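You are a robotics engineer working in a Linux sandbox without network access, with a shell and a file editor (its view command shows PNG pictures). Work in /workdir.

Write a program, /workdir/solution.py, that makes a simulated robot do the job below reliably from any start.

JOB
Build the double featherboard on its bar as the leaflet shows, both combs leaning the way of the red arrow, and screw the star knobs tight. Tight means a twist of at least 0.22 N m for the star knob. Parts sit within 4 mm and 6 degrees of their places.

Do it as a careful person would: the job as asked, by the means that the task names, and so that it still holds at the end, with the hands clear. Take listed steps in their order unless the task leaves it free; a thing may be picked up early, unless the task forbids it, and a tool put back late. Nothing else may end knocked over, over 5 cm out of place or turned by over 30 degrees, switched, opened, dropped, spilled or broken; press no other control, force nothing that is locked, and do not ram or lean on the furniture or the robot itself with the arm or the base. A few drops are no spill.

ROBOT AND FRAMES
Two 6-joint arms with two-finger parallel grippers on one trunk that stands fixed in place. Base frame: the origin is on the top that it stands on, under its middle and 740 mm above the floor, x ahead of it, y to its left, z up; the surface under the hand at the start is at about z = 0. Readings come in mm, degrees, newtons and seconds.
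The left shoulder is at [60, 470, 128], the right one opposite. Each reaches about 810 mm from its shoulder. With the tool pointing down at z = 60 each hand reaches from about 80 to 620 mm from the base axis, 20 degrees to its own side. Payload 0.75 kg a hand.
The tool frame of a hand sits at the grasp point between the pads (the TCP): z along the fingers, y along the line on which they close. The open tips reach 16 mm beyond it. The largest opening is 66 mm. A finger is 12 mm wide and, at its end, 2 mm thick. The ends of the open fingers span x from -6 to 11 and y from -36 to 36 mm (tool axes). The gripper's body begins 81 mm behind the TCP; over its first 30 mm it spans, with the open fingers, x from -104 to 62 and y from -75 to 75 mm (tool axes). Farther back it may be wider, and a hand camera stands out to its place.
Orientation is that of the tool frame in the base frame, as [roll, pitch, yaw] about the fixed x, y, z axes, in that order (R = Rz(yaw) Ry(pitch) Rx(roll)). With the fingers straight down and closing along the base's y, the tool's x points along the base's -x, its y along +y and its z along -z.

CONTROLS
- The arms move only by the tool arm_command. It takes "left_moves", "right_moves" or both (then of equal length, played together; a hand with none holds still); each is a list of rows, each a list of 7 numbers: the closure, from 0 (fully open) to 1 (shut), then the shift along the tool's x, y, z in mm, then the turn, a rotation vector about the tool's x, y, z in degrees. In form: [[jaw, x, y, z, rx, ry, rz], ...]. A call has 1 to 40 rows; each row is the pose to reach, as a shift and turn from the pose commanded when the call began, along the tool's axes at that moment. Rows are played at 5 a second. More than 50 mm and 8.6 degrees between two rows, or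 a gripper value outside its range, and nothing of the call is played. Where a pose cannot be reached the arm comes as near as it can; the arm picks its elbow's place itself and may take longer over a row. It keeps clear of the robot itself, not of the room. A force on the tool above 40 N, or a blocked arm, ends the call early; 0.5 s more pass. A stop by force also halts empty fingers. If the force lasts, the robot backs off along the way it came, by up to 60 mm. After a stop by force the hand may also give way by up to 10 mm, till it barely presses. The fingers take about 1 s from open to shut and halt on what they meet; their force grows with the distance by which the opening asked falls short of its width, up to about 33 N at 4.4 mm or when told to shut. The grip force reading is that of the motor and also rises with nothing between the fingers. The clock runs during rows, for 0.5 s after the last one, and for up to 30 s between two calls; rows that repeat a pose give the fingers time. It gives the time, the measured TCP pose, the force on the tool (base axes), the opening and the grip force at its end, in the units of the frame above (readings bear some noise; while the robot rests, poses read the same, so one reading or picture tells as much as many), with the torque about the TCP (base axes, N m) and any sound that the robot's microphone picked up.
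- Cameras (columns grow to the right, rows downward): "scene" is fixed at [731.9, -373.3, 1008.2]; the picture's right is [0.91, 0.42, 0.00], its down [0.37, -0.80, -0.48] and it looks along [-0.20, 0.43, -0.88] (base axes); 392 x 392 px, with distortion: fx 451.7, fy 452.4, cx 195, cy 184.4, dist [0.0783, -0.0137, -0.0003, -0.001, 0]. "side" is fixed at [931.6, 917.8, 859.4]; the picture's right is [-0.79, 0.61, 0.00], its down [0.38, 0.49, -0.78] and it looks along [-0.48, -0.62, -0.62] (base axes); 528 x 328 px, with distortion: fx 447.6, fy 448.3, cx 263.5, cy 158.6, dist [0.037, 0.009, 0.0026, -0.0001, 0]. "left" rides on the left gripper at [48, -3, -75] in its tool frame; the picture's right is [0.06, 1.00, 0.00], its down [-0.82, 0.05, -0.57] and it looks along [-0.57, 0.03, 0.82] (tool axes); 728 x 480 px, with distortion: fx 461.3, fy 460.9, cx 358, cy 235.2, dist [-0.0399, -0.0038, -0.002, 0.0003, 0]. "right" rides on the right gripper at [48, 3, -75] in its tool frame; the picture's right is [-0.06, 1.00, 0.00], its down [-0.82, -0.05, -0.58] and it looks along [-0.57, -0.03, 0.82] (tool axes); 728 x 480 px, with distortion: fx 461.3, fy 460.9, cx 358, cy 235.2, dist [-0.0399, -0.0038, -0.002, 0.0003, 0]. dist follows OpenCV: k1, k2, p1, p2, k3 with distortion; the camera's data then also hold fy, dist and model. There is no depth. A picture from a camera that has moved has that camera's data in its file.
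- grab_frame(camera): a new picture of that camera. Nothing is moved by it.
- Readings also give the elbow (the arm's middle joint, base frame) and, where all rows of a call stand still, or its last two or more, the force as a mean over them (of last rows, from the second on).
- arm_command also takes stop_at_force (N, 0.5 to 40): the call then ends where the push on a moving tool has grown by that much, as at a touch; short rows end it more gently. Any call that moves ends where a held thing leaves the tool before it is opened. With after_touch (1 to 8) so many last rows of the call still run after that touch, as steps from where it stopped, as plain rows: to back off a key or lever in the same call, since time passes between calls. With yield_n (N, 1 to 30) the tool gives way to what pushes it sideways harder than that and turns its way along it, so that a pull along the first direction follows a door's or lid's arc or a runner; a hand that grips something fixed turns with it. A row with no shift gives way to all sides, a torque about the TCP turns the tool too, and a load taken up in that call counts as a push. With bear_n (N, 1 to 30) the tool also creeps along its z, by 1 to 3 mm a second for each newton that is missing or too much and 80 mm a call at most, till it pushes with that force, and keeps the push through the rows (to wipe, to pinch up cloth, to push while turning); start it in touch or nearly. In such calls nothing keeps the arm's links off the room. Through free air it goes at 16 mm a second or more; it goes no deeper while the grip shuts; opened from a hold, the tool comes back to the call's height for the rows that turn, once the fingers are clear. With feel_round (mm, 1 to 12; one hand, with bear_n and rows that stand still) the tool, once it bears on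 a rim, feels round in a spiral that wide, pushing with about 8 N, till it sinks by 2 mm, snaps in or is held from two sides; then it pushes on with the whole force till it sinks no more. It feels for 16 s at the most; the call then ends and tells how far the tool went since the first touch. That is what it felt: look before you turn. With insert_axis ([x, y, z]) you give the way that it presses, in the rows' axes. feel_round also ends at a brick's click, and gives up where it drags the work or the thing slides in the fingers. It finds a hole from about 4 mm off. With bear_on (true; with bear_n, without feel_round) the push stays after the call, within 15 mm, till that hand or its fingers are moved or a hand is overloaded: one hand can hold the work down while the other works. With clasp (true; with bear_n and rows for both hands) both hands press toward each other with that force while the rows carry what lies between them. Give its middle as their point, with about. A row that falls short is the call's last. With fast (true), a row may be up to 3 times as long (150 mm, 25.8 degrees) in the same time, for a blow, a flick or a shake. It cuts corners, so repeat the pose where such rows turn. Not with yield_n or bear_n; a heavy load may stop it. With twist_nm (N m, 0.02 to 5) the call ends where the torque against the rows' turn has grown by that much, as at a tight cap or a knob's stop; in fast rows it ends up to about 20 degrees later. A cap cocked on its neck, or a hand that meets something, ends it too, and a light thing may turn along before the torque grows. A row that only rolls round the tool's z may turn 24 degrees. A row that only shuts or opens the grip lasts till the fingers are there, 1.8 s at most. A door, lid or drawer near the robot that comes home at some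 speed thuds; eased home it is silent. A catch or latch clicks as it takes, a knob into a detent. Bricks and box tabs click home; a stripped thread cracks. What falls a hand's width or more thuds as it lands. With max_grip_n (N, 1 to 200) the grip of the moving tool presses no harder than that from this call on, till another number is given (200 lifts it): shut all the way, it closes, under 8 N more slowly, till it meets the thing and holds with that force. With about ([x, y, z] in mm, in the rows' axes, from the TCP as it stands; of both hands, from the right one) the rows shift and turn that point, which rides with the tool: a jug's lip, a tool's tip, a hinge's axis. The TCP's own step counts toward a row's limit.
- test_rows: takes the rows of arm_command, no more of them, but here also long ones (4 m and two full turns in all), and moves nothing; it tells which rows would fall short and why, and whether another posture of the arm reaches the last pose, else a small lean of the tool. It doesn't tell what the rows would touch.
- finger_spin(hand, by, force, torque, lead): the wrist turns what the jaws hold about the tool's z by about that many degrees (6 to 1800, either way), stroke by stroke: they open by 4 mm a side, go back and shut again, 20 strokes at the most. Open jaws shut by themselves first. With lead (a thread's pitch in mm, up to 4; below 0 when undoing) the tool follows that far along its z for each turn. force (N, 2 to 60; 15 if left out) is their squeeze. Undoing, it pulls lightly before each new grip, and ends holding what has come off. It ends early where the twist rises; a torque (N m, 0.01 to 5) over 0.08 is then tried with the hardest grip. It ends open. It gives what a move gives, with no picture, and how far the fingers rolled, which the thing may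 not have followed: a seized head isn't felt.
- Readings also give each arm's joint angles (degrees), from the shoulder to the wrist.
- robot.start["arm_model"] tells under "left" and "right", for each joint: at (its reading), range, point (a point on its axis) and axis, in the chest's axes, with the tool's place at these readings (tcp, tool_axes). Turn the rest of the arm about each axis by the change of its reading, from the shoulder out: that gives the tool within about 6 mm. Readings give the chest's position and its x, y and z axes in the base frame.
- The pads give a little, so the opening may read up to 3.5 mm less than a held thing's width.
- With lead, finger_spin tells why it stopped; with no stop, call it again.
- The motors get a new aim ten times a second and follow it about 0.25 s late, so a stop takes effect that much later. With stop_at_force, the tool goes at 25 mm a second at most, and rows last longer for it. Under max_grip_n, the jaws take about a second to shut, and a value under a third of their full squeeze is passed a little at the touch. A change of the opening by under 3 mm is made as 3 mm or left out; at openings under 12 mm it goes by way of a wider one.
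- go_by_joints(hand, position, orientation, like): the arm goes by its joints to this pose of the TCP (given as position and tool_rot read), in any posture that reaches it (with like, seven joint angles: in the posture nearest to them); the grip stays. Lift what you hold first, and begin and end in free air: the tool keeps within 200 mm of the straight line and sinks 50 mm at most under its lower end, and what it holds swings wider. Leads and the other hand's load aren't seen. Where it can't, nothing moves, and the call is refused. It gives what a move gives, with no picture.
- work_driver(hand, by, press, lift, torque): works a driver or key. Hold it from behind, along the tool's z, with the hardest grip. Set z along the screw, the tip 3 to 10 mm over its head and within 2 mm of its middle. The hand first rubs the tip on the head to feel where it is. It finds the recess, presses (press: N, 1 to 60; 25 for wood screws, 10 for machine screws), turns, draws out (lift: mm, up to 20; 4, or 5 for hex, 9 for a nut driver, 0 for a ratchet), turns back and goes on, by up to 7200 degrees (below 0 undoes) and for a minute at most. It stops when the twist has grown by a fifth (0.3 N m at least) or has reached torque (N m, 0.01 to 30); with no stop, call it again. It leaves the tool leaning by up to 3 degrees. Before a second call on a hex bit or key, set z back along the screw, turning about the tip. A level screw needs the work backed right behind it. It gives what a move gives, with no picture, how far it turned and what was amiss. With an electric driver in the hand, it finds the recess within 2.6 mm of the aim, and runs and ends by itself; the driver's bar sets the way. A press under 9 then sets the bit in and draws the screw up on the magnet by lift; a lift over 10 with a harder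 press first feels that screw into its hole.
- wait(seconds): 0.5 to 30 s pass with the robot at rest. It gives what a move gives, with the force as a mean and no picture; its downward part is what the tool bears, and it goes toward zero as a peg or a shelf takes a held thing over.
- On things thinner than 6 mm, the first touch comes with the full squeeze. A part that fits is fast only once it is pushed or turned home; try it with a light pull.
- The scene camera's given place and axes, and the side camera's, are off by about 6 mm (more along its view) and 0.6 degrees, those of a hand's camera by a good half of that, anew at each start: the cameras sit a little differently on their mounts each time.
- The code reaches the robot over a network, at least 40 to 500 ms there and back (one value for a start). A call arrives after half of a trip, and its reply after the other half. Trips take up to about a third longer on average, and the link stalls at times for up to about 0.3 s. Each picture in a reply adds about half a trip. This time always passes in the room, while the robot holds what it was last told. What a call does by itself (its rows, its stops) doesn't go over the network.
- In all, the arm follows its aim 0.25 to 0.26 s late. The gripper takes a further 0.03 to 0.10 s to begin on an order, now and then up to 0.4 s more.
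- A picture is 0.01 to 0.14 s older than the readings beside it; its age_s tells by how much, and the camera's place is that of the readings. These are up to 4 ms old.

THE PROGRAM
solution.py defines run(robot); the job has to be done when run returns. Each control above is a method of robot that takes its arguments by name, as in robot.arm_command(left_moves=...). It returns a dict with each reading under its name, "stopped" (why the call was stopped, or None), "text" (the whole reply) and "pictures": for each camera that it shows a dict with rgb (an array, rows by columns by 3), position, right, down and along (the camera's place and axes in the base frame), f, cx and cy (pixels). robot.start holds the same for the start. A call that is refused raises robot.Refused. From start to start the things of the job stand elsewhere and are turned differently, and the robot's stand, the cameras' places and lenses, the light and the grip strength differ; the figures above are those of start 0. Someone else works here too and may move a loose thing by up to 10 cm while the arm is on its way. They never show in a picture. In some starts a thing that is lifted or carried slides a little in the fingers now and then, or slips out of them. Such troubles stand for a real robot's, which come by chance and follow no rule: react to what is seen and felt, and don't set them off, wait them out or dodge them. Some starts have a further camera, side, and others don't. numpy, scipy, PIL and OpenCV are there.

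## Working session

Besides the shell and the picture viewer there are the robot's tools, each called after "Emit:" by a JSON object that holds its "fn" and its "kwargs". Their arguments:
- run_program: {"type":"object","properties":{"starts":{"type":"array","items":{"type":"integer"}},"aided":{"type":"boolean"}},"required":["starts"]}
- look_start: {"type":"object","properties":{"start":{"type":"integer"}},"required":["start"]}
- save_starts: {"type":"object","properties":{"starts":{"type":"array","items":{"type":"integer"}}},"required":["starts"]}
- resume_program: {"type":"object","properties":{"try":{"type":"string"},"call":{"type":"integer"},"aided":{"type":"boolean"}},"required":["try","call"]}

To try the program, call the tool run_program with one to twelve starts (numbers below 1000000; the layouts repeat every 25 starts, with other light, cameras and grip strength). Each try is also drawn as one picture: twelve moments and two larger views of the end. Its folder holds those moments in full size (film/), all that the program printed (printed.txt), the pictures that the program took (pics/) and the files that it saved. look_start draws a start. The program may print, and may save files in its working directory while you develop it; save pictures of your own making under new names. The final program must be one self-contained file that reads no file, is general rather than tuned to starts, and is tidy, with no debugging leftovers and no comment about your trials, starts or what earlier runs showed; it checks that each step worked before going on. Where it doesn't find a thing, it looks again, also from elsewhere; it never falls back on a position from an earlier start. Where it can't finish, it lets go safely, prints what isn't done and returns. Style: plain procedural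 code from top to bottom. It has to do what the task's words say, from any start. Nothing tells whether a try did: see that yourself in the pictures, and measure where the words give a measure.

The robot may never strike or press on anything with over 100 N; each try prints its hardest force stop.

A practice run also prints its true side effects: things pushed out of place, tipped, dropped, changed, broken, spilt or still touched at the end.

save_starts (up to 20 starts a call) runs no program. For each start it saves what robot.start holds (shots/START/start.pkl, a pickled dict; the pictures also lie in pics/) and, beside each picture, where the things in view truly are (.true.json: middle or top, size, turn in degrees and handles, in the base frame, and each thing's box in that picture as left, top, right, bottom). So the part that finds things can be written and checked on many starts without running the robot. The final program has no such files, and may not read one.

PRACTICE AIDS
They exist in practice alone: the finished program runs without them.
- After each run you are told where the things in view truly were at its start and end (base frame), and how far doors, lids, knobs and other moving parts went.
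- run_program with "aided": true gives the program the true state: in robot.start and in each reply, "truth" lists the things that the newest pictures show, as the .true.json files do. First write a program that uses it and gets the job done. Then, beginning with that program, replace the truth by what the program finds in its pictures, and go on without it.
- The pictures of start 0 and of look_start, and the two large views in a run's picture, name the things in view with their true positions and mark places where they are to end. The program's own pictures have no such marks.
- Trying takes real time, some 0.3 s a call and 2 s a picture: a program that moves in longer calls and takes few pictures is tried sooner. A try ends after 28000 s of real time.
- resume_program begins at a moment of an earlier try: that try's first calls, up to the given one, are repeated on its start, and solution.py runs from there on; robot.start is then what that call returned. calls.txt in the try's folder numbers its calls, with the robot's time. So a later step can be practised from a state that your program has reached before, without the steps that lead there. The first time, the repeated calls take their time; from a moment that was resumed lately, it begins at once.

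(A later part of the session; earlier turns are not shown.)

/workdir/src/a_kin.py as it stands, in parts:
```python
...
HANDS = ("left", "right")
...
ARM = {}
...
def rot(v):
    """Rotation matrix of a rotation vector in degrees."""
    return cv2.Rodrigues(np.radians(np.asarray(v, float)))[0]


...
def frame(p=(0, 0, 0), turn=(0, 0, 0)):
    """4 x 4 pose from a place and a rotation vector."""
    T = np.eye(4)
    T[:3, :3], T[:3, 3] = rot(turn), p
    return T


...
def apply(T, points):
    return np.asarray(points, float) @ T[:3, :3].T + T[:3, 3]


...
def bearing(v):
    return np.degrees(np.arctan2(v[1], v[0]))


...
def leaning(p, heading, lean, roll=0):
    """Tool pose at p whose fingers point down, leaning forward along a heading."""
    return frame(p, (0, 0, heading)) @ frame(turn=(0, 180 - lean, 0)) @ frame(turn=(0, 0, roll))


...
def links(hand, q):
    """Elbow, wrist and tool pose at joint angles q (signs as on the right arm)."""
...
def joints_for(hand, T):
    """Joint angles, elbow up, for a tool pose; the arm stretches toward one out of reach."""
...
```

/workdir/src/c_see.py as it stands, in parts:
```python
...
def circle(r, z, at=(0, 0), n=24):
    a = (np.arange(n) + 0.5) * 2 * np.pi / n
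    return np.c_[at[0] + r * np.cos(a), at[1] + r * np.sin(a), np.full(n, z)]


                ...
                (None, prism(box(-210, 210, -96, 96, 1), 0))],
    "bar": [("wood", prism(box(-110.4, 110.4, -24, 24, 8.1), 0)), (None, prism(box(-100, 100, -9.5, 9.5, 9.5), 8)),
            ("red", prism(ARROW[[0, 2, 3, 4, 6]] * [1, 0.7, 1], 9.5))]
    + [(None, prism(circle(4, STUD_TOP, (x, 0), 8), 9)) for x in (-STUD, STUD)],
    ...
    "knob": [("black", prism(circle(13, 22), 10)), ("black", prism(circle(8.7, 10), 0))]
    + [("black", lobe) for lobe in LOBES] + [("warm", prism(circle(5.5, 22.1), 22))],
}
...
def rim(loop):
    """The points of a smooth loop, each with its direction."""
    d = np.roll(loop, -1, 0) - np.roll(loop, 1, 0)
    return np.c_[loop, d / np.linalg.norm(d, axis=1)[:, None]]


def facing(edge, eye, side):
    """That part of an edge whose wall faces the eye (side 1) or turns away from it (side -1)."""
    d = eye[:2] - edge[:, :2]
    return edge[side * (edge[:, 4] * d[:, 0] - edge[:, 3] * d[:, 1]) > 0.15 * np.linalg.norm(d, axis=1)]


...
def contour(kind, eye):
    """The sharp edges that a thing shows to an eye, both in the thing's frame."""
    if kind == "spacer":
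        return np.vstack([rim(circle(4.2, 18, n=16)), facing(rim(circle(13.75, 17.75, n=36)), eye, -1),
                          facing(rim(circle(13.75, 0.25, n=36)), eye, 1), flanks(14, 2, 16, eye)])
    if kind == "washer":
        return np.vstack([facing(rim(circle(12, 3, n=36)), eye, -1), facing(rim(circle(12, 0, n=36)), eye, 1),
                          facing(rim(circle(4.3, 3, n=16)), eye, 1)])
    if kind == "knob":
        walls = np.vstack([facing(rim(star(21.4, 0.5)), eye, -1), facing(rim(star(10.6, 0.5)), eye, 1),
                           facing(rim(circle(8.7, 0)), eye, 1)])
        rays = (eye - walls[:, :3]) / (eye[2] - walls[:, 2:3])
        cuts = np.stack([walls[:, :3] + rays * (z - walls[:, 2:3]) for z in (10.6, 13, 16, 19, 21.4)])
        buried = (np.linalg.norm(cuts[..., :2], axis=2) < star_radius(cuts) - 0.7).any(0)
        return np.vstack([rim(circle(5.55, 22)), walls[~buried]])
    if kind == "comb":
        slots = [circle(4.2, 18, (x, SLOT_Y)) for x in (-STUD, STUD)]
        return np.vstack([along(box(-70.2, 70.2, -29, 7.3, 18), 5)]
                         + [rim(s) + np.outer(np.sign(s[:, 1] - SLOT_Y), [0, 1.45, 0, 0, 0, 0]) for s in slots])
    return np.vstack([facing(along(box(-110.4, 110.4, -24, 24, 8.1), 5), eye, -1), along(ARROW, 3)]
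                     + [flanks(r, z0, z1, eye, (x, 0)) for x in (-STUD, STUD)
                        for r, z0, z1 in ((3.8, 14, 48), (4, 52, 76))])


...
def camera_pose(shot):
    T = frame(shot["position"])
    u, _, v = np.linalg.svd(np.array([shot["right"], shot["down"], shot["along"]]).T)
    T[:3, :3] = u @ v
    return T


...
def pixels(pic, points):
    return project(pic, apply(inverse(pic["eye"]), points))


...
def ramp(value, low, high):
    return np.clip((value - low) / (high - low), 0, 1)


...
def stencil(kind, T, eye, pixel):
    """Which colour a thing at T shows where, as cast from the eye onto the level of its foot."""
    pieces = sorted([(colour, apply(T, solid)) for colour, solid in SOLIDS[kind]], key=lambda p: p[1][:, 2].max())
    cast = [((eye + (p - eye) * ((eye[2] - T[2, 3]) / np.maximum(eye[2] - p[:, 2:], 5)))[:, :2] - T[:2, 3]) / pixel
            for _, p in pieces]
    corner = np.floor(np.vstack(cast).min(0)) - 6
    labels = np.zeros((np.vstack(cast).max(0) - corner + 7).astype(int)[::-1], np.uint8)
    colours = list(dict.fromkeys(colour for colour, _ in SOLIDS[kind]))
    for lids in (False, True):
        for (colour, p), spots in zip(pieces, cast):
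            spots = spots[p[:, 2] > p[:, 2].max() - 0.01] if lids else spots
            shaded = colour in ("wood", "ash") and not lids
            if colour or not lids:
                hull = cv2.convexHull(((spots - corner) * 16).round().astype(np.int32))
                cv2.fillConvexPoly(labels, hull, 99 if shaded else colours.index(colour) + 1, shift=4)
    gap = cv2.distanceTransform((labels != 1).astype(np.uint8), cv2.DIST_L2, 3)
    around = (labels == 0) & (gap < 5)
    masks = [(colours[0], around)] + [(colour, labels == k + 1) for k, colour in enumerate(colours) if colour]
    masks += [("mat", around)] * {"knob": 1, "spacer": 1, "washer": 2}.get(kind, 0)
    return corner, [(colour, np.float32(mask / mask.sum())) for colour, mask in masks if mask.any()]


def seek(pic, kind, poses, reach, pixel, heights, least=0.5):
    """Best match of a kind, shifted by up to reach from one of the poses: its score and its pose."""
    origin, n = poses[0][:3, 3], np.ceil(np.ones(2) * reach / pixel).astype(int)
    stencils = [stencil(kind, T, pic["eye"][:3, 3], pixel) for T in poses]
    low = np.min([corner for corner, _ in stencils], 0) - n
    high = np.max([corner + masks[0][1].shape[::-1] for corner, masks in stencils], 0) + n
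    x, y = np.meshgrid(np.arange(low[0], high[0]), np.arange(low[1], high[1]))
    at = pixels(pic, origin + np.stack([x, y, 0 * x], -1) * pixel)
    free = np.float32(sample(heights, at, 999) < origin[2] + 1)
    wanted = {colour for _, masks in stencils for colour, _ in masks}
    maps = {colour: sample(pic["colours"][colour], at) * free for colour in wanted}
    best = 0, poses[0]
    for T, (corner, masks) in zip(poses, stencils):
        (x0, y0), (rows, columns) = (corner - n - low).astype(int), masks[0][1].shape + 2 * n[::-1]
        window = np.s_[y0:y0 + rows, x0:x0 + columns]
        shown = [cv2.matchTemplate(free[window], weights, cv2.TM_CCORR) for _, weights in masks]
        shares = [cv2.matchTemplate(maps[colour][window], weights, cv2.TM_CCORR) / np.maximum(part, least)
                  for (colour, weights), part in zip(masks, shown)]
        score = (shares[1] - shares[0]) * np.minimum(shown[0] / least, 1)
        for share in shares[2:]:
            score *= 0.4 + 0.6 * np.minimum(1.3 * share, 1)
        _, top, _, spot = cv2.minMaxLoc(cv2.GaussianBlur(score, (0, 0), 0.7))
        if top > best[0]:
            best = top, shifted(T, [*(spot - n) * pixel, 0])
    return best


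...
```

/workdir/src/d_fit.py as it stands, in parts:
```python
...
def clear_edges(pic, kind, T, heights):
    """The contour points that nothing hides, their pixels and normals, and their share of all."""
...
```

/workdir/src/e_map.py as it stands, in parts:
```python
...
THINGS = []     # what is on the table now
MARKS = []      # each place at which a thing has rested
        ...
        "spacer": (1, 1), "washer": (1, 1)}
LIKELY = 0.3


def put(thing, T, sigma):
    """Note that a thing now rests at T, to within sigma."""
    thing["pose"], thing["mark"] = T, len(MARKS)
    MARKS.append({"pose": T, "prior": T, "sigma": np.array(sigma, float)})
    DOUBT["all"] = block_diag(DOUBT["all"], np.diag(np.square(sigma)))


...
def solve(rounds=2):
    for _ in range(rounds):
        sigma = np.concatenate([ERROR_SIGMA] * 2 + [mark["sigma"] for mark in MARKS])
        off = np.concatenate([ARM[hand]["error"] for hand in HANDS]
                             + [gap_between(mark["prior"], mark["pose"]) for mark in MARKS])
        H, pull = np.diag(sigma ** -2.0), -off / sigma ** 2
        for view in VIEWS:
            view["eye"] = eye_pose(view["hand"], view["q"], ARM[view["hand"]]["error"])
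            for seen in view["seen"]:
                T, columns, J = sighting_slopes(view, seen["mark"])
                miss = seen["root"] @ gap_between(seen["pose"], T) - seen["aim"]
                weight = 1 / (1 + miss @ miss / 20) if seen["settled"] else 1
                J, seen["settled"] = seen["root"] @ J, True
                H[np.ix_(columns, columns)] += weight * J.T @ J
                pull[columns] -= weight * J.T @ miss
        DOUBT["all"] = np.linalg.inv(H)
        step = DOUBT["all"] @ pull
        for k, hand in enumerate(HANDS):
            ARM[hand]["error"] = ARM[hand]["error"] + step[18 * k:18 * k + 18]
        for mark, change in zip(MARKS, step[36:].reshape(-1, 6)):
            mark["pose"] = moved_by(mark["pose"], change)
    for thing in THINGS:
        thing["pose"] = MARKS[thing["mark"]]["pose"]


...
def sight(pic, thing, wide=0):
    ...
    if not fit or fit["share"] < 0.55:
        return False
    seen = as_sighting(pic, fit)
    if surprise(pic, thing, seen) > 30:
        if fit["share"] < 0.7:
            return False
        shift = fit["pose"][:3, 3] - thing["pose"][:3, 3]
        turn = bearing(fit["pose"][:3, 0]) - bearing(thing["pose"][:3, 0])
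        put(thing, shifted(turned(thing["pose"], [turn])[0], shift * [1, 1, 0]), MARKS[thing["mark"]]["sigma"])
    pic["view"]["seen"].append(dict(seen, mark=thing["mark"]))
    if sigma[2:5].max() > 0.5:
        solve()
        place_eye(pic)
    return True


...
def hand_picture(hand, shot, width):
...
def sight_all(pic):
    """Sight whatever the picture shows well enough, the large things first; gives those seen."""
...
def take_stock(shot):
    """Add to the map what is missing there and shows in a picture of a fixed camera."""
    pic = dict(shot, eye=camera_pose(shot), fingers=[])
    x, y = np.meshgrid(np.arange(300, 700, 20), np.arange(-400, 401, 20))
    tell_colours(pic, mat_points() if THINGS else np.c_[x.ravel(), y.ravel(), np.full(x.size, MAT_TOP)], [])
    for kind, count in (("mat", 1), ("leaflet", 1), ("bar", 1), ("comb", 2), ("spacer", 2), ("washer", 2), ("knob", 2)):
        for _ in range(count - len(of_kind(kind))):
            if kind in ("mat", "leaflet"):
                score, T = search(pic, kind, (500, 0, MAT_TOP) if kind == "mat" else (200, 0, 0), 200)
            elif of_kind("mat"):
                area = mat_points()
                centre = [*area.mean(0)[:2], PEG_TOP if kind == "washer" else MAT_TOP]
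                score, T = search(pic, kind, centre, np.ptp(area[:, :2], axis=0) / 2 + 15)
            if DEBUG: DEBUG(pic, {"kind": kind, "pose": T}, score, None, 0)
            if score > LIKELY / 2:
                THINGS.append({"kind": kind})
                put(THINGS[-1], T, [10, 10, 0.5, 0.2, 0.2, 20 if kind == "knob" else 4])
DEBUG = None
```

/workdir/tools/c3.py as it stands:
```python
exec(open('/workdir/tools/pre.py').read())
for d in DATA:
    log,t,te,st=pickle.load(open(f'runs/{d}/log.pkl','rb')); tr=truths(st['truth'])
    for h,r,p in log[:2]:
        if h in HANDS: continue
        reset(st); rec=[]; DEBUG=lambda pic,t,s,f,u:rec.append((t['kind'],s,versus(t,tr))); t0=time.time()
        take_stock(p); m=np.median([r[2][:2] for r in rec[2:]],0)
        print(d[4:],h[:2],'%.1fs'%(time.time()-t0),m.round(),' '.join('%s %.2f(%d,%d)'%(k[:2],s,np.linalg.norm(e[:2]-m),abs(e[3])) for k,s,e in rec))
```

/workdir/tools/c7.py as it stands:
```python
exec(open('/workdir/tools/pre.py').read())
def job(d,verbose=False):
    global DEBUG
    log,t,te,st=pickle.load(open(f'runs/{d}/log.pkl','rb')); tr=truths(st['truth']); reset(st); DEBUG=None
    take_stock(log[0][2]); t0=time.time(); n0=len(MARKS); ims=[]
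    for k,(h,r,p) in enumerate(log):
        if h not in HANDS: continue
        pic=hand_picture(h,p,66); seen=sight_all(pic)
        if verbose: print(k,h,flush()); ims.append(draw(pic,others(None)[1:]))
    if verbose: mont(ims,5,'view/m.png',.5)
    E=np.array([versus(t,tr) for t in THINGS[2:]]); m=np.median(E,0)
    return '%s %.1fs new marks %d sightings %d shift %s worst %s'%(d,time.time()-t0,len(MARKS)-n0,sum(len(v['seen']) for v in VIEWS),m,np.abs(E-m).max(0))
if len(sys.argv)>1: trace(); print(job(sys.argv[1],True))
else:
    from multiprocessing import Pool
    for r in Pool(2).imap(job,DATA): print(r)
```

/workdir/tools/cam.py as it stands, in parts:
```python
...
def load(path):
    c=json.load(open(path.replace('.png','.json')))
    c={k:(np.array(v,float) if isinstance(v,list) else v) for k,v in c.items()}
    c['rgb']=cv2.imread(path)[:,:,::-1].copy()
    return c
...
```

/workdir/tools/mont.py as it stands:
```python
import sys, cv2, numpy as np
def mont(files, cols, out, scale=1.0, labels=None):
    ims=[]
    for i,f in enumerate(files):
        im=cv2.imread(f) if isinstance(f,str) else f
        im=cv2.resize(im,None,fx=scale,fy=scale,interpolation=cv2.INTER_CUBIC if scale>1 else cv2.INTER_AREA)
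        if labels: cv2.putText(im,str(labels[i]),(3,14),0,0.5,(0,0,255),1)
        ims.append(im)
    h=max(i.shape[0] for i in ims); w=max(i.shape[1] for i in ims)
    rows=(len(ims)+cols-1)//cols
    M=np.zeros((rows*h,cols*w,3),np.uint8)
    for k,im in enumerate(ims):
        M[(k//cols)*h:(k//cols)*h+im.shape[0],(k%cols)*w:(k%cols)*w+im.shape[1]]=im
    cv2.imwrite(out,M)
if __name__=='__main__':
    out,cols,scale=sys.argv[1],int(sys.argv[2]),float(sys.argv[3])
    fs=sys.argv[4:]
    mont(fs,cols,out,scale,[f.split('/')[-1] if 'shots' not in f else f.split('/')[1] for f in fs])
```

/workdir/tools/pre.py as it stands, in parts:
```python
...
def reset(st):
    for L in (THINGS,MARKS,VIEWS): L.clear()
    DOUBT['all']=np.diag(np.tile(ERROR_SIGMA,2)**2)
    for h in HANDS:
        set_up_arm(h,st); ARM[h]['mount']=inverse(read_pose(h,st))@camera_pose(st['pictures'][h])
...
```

View /workdir/view/m.png

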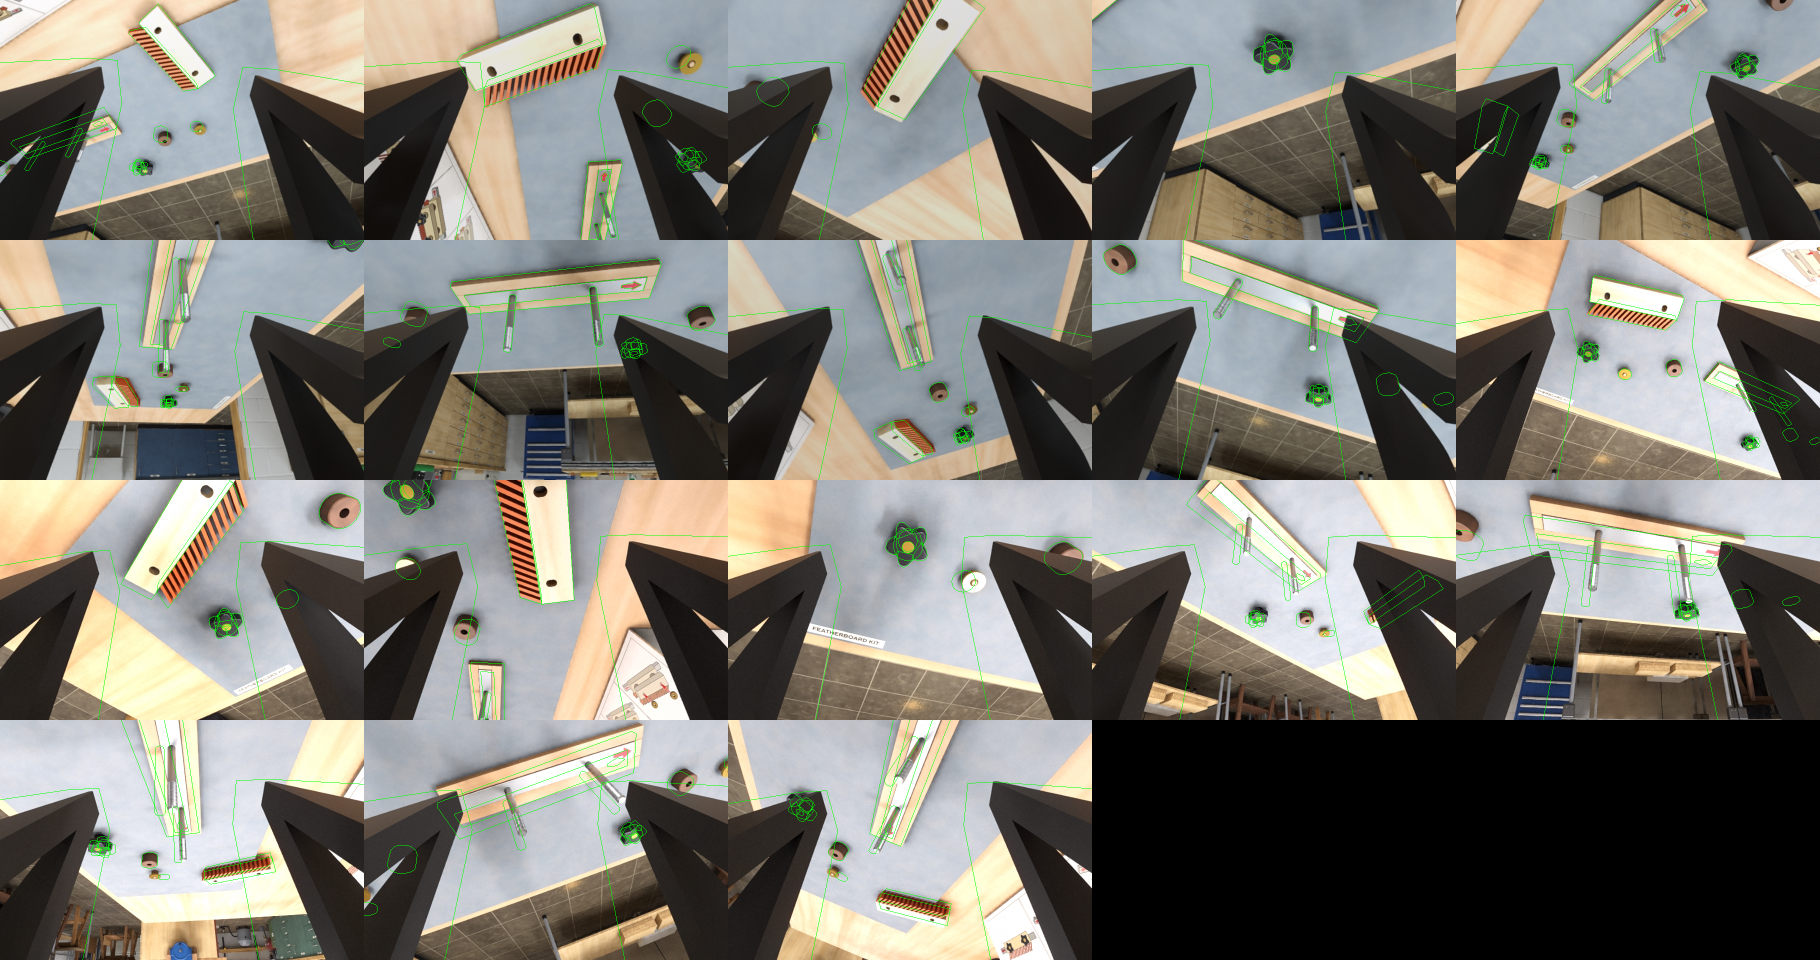

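```bash
cd /workdir; cat >> tools/pre.py <<'E'
def show_fit(pic,kind,T0,fit,heights,s=2):
    im=cv2.resize(pic['rgb'][:,:,::-1],None,fx=s,fy=s,interpolation=cv2.INTER_CUBIC); A=[]
    for T,col in ((T0,(255,0,0)),(fit['pose'] if fit else T0,(0,255,0))):
        at=clear_edges(pic,kind,T,heights)[1]; A+=list(at)
        for x,y in at: cv2.circle(im,(int((x+.5)*s),int((y+.5)*s)),1,col,-1)
    x0,y0=np.maximum((np.min(A,0)-12)*s,0).astype(int); x1,y1=((np.max(A,0)+12)*s).astype(int)
    im=im[y0:y1,x0:x1]; k=min(1,460/max(im.shape[:2]))
    return cv2.resize(im,None,fx=k,fy=k,interpolation=cv2.INTER_AREA)
E
cat > tools/c8.py <<'E'
exec(open('/workdir/tools/pre.py').read())
log,t,te,st=pickle.load(open(f'runs/024_start3/log.pkl','rb')); reset(st); take_stock(log[0][2]); ims=[];lab=[]
f0=fit_edges; s0=seek
def fit_edges(pic,kind,T,sig,heights):
    r=f0(pic,kind,T,sig,heights)
    if r and r['share']<.75: ims.append(show_fit(pic,kind,T,r,heights)); lab.append('%d %.2f'%(k,r['share']))
    return r
def seek(pic,kind,poses,reach,pixel,heights,least):
    r=s0(pic,kind,poses,reach,pixel,heights,least)
    if r[0]<.05 and k==7: ims.append(cv2.resize(np.dstack([pic['colours']['wood']*255,(heights>10)*128,pic['colours']['red']*255]).astype(np.uint8),None,fx=.6,fy=.6)); lab.append(k); print(poses)
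    return r
for k,(h,r,p) in enumerate(log[:14]):
    if h in HANDS: sight_all(hand_picture(h,p,66))
mont(ims,4,'view/m.png',1,lab)
E
python3 tools/c8.py
```

```text
[array([[  0.02,  -1.  ,   0.  , 492.23],
       [  1.  ,   0.02,  -0.  ,  49.3 ],
       [  0.  ,   0.  ,   1.  ,   8.91],
       [  0.  ,   0.  ,   0.  ,   1.  ]])]
```

View /workdir/view/m.png

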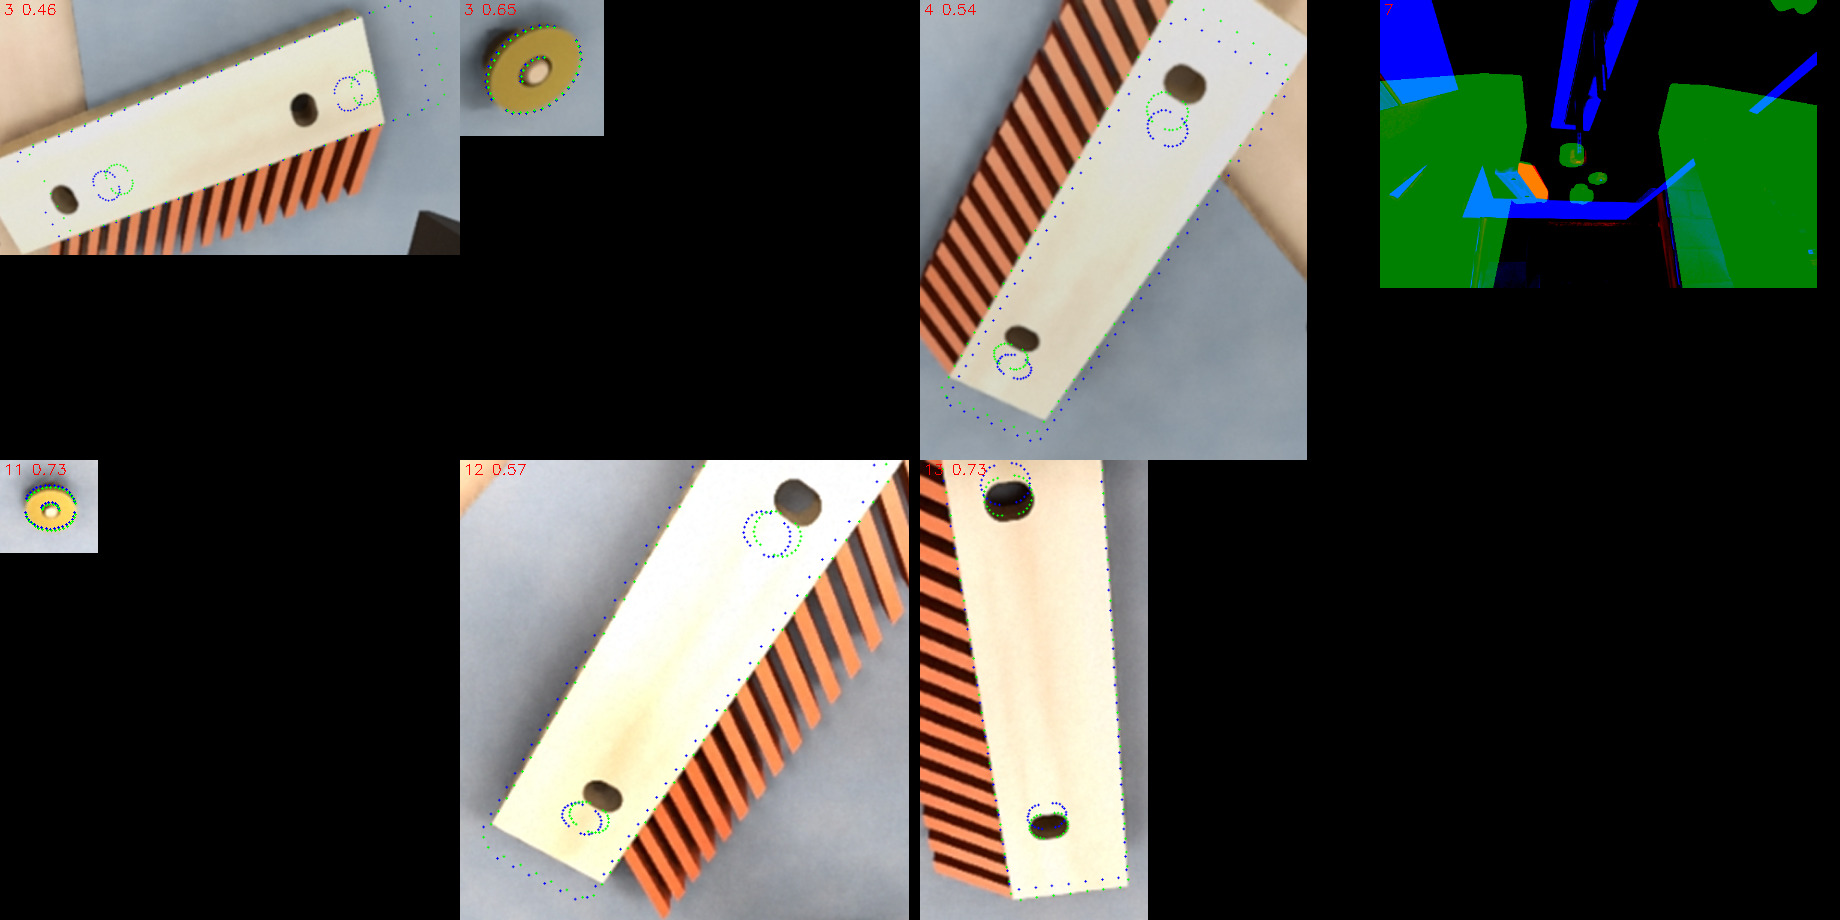

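```bash
cd /workdir; python3 - <<'E'
s=open('/workdir/src/c_see.py').read()
s=s.replace("spots[p[:, 2] > p[:, 2].max() - 0.01]","spots[p[:, 2] > p[:, 2].mean()]")
s=s.replace("[1, 0.7, 1], 9.5))","[1, 0.7, 1], 8))").replace("circle(5.5, 22.1), 22)","circle(5.5, 22.3), 21)").replace("9.5, 9.5), 8))","9.5, 9), 8))")
open('/workdir/src/c_see.py','w').write(s)
E
OMP_NUM_THREADS=1 python3 tools/c7.py 024_start3;  OMP_NUM_THREADS=1 python3 tools/c7.py
```

```text
2 left co r75 s0.79 f0.96 u8
3 left co r18 s0.77 f0.99 u4 | ba r48 s0.48 f0.86 u6 | wa r40 s0.78 f0.88 u4
4 left co r11 s0.89 f0.98 u3
5 left kn r39 s0.62 f0.81 u2
6 left ba r17 s0.55 f0.92 u4
7 left ba r8 s0.21 X | sp r39 s0.79 f0.97 u6
8 left ba r8 s0.56 f0.90 u2 | sp r37 s0.88 f0.99 u3
9 left ba r6 s0.24 X | sp r10 s0.87 f0.97 u4
10 left ba r6 s0.27 X | kn r7 s0.63 f0.82 u3 | sp r8 s0.88 f0.97 u4
11 right co r80 s0.67 f0.96 u2 | kn r44 s0.53 f0.89 u5 | sp r30 s0.83 f0.97 u1 | wa r36 s0.85 f0.71 u18
12 right co r15 s0.70 f0.99 u5 | kn r7 s0.47 f0.83 u2 | sp r7 s0.85 f0.96 u0
13 right co r12 s0.86 f0.98 u2 | kn r6 s0.54 f0.77 u11
14 right kn r11 s0.55 f0.77 u4
15 right ba r11 s0.57 f0.91 u15
16 right ba r7 s0.27 X | kn r8 s0.71 f0.89 u2
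17 right ba r7 s0.32 f0.90 u4 | sp r8 s0.84 f0.98 u1
18 right ba r6 s0.67 f0.90 u8
19 right ba r6 s0.51 f0.90 u4
024_start3 1.9s new marks 0 sightings 29 shift [-10.16   5.16  -0.03   0.  ] worst [1.04 1.23 0.34 0.62]
024_start3 1.8s new marks 0 sightings 29 shift [-10.16   5.16  -0.03   0.  ] worst [1.04 1.23 0.34 0.62]
025_start4 1.7s new marks 0 sightings 25 shift [-1.75 -8.89 -0.01 -0.48] worst [3.32 5.11 0.36 0.48]
025_start5 1.8s new marks 0 sightings 33 shift [ 0.38 -7.14 -0.02  0.  ] worst [2.   1.3  0.27 0.49]
025_start6 1.5s new marks 0 sightings 23 shift [-0.15  9.02  0.01  0.64] worst [4.73 1.41 0.25 0.64]
025_start7 1.6s new marks 0 sightings 26 shift [-2.23 -6.18  0.   -0.  ] worst [6.02 7.07 0.36 0.52]
025_start8 1.6s new marks 1 sightings 23 shift [-1.07 -4.58  0.    0.  ] worst [4.93 9.67 0.38 1.93]
025_start9 1.9s new marks 1 sightings 32 shift [ 0.16 -2.33 -0.09 -0.  ] worst [1.9  1.45 0.44 0.67]
025_start10 1.8s new marks 0 sightings 31 shift [-7.76  2.83  0.08  0.  ] worst [1.17 1.74 0.4  0.57]
025_start11 1.5s new marks 0 sightings 24 shift [-3.57  1.69  0.04  0.11] worst [1.59 2.23 0.47 0.53]
025_start12 1.3s new marks 0 sightings 21 shift [ 2.89  1.16  0.01 -0.  ] worst [2.19 2.59 0.32 1.07]
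025_start13 1.8s new marks 0 sightings 26 shift [-1.26 -8.5  -0.06 -0.  ] worst [0.85 1.32 0.39 0.73]
```

```bash
cd /workdir; python3 - <<'E'
s=open('/workdir/src/c_see.py').read()
s=s.replace('''            if colour or not lids:
                hull = cv2.convexHull(((spots - corner) * 16).round().astype(np.int32))
                cv2.fillConvexPoly(labels, hull, 99 if shaded else colours.index(colour) + 1, shift=4)
''','''            hull = cv2.convexHull(((spots - corner) * 16).round().astype(np.int32))
            cv2.fillConvexPoly(labels, hull, 99 if shaded else colours.index(colour) + 1, shift=4)
''')
s=s.replace('''        for share in shares[2:]:
            score *= 0.4 + 0.6 * np.minimum(1.3 * share, 1)
''','''        for share, part in zip(shares[2:], shown[2:]):
            score *= 0.4 + 0.6 * np.minimum(1.3 * share + 0.7 * ramp(part, least, 0), 1)
''')
s=s.replace('''        return np.vstack([facing(rim(circle(12, 3, n=36)), eye, -1), facing(rim(circle(12, 0, n=36)), eye, 1),
                          facing(rim(circle(4.3, 3, n=16)), eye, 1)])
''','''        fine = [facing(rim(circle(12, 0, n=36)), eye, 1), facing(rim(circle(4.3, 3, n=16)), eye, 1)]
        return np.vstack([rim(circle(12, 3, n=36))] + fine * int(np.linalg.norm(eye) < 130))
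''')
open('/workdir/src/c_see.py','w').write(s)
s=open('/workdir/src/e_map.py').read()
s=s.replace('''def put(thing, T, sigma):
    """Note that a thing now rests at T, to within sigma."""
    thing["pose"], thing["mark"] = T, len(MARKS)
    MARKS.append({"pose": T, "prior": T, "sigma": np.array(sigma, float)})
''','''def put(thing, T, sigma, shared=0):
    """Note that a thing now rests at T, to within sigma and a shift shared with other such notes."""
    thing["pose"], thing["mark"] = T, len(MARKS)
    MARKS.append({"pose": T, "prior": T, "sigma": np.array(sigma, float),
                  "shared": np.r_[T[:2, :3].T * shared, np.zeros((3, 2))]})
''')
s=s.replace('''        H, pull = np.diag(sigma ** -2.0), -off / sigma ** 2
''','''        shared = np.vstack([np.zeros((36, 2))] + [mark["shared"] for mark in MARKS])
        H = np.linalg.inv(np.diag(sigma ** 2) + shared @ shared.T)
        pull = -H @ off
''')
s=s.replace('''put(THINGS[-1], T, [10, 10, 0.5, 0.2, 0.2, 20 if kind == "knob" else 4])''','''put(THINGS[-1], T, [5, 5, 0.3, 0.1, 0.1, 20 if kind == "knob" else 3], 15)
    solve()''')
s=s.replace('''MARKS[thing["mark"]]["sigma"])
    pic''','''[20, 20, 0.3, 0.1, 0.1, 20])
    pic''')
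s=s.replace('''    if sigma[2:5].max() > 0.5:''','''    if sigma[:2].max() > 2:''')
open('/workdir/src/e_map.py','w').write(s)
E
OMP_NUM_THREADS=1 python3 tools/c7.py 025_start8;  OMP_NUM_THREADS=1 python3 tools/c7.py
```

```text
2 left co r88 s0.83 f0.96 u4 | sp r28 s0.84 f0.94 u4
3 left co r17 s0.76 f0.99 u1 | ba r30 s0.75 f0.89 u2 | sp r7 s0.86 f0.96 u5
4 left co r12 s0.85 f0.99 u1
5 left ba r19 s0.82 f0.86 u5
6 left ba r8 s0.65 f0.92 u1
7 left ba r7 s0.70 f0.82 u2 | kn r23 s0.28 X
8 left co r24 s0.89 f0.96 u1 | ba r6 s0.71 f0.96 u1
9 left ba r6 s0.75 f0.81 u2 | kn r22 s0.28 X
10 right co r73 s0.80 f0.96 u6
11 right co r15 s0.81 f0.98 u4 | kn r23 s0.36 f0.79 u1 | sp r22 s0.86 f0.96 u10 | wa r21 s0.78 f0.99 u0
12 right co r11 s0.88 f0.98 u5
13 right kn r13 s0.33 f0.80 u7
14 right ba r9 s0.75 f0.92 u1
15 right ba r7 s0.76 f0.89 u2 | kn r21 s0.32 f0.74 u1
16 right ba r6 s0.54 f0.87 u2 | sp r7 s0.82 f0.97 u10
17 right ba r6 s0.77 f0.81 u0 | kn r9 s0.31 f0.87 u1 | wa r21 s0.77 f0.98 u3
18 right ba r6 s0.66 f0.90 u3 | kn r7 s0.28 X | sp r6 s0.84 f0.94 u12
025_start8 1.8s new marks 0 sightings 29 shift [ 2.09  0.24 -0.    0.  ] worst [1.65 1.2  0.19 0.69]
024_start3 1.7s new marks 0 sightings 34 shift [-1.32  1.27 -0.01  0.  ] worst [1.49 1.29 0.17 0.66]
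025_start4 1.7s new marks 0 sightings 28 shift [ 3.26 -2.69 -0.02 -0.43] worst [4.87 2.72 0.14 0.43]
025_start5 1.7s new marks 0 sightings 33 shift [ 0.22  0.79 -0.01  0.14] worst [1.62 0.92 0.09 0.82]
025_start6 1.3s new marks 0 sightings 25 shift [1.63 2.91 0.01 0.29] worst [2.85 0.98 0.1  0.68]
025_start7 1.6s new marks 0 sightings 30 shift [-1.58  3.65  0.    0.  ] worst [4.21 1.79 0.17 0.61]
025_start8 1.6s new marks 0 sightings 29 shift [ 2.09  0.24 -0.    0.  ] worst [1.65 1.2  0.19 0.69]
025_start9 1.7s new marks 0 sightings 34 shift [-0.95  2.37 -0.02  0.  ] worst [2.24 0.89 0.12 0.58]
025_start10 1.6s new marks 0 sightings 32 shift [ 3.13  0.16  0.03 -0.  ] worst [2.05 1.92 0.23 0.6 ]
025_start11 1.4s new marks 0 sightings 26 shift [-0.67  0.99  0.01  0.07] worst [1.76 1.83 0.21 0.47]
025_start12 1.4s new marks 0 sightings 26 shift [6.35 5.6  0.02 0.  ] worst [3.13 1.9  0.19 0.91]
025_start13 1.8s new marks 0 sightings 27 shift [-0.7   2.09  0.    0.32] worst [3.31 6.68 0.12 1.05]
```

```bash
cd /workdir; sed -i 's/^LIKELY = 0.3/LIKELY = 0.2/; s/if score > LIKELY \/ 2:/if score > 0.75 * LIKELY:/' src/e_map.py
cat > tools/c9.py <<'E'
exec(open('/workdir/tools/pre.py').read())
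import json
st=pickle.load(open('shots/0/start.pkl','rb')); reset(st)
def tube(h,q):
    e,w,T=links(h,q); s=ARM[h]['shoulder']; c=s+rot((0,0,q[0]))@rot((0,q[1],0))[:,2]*300
    return s,c,e,w,T
L=frame((185,130,0),(0,0,88)); S=apply(L,np.array([[x,-96+153*t,265*t] for x in np.linspace(-210,210,85) for t in np.linspace(0,1,60)]))
for name,p,hd,lean in (('spacer',(455,90,48.6),None,25),('comb',(448,60,30),-90,20),('comb',(448,60,30),-90,25),('knobR',(455,0,92),-86,25),('knobR',(455,0,92),-14,25),('knobL',(455,90,92),-80,22)):
    hd=bearing(np.array(p)-ARM['left']['shoulder']) if hd is None else hd
    q=joints_for('left',leaning(p,hd,lean)@frame((0,0,-9))); s,c,e,w,T=tube('left',q)
    d=np.array([np.linalg.norm(S-(s+(c-s)*t),axis=1).min() for t in np.linspace(0,1,11)])
    print(name,q.round(),d.round(),np.linalg.norm(S-e,axis=1).min().round())
# picture of the arm with the model drawn in
ims=[]
for i,cam in ((0,'side'),(7,'scene'),(12,'scene'),(13,'side')):
    st=pickle.load(open(f'shots/{i}/start.pkl','rb')); reset(st); p=st['pictures'][cam]; pic=dict(p,eye=camera_pose(p)); im=cv2.resize(np.uint8(255*(p['rgb'][:,:,::-1]/255)**.5),None,fx=1.7,fy=1.7,interpolation=cv2.INTER_CUBIC)
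    for h in HANDS:
        s,c,e,w,T=tube(h,ARM[h]['aim']); cv2.polylines(im,[((pixels(pic,np.array([s,c,e,w,T[:3,3]]))+.5)*1.7).astype(np.int32)],False,(0,255,0),1)
    ims.append(im)
mont(ims,2,'view/m.png')
E
python3 tools/c9.py; grep -h -o "side effects.*" -r runs/0*/printed.txt | head
```

```text
spacer [-44.  27.  89.  -0.  39.  -0.] [186. 164. 142. 121. 102.  85.  77.  80.  93. 113. 136.] 120.0
comb [-41.  38.  71. -18.  58.  57.] [186. 161. 136. 111.  88.  69.  56.  56.  70.  92. 118.] 118.0
comb [-40.  37.  76. -24.  54.  62.] [186. 161. 137. 113.  91.  73.  61.  61.  75.  97. 122.] 121.0
knobR [-44.  42.  53. -18.  66.  46.] [186. 159. 133. 107.  82.  60.  44.  42.  58.  83. 109.] 110.0
knobR [-55.  42.  53.  18.  66. -46.] [186. 159. 133. 106.  79.  54.  29.  22.  43.  68.  94.] 80.0
knobL [-38.  29.  76. -17.  60.  48.] [186. 164. 142. 121. 101.  85.  77.  80.  93. 113. 137.] 125.0
```

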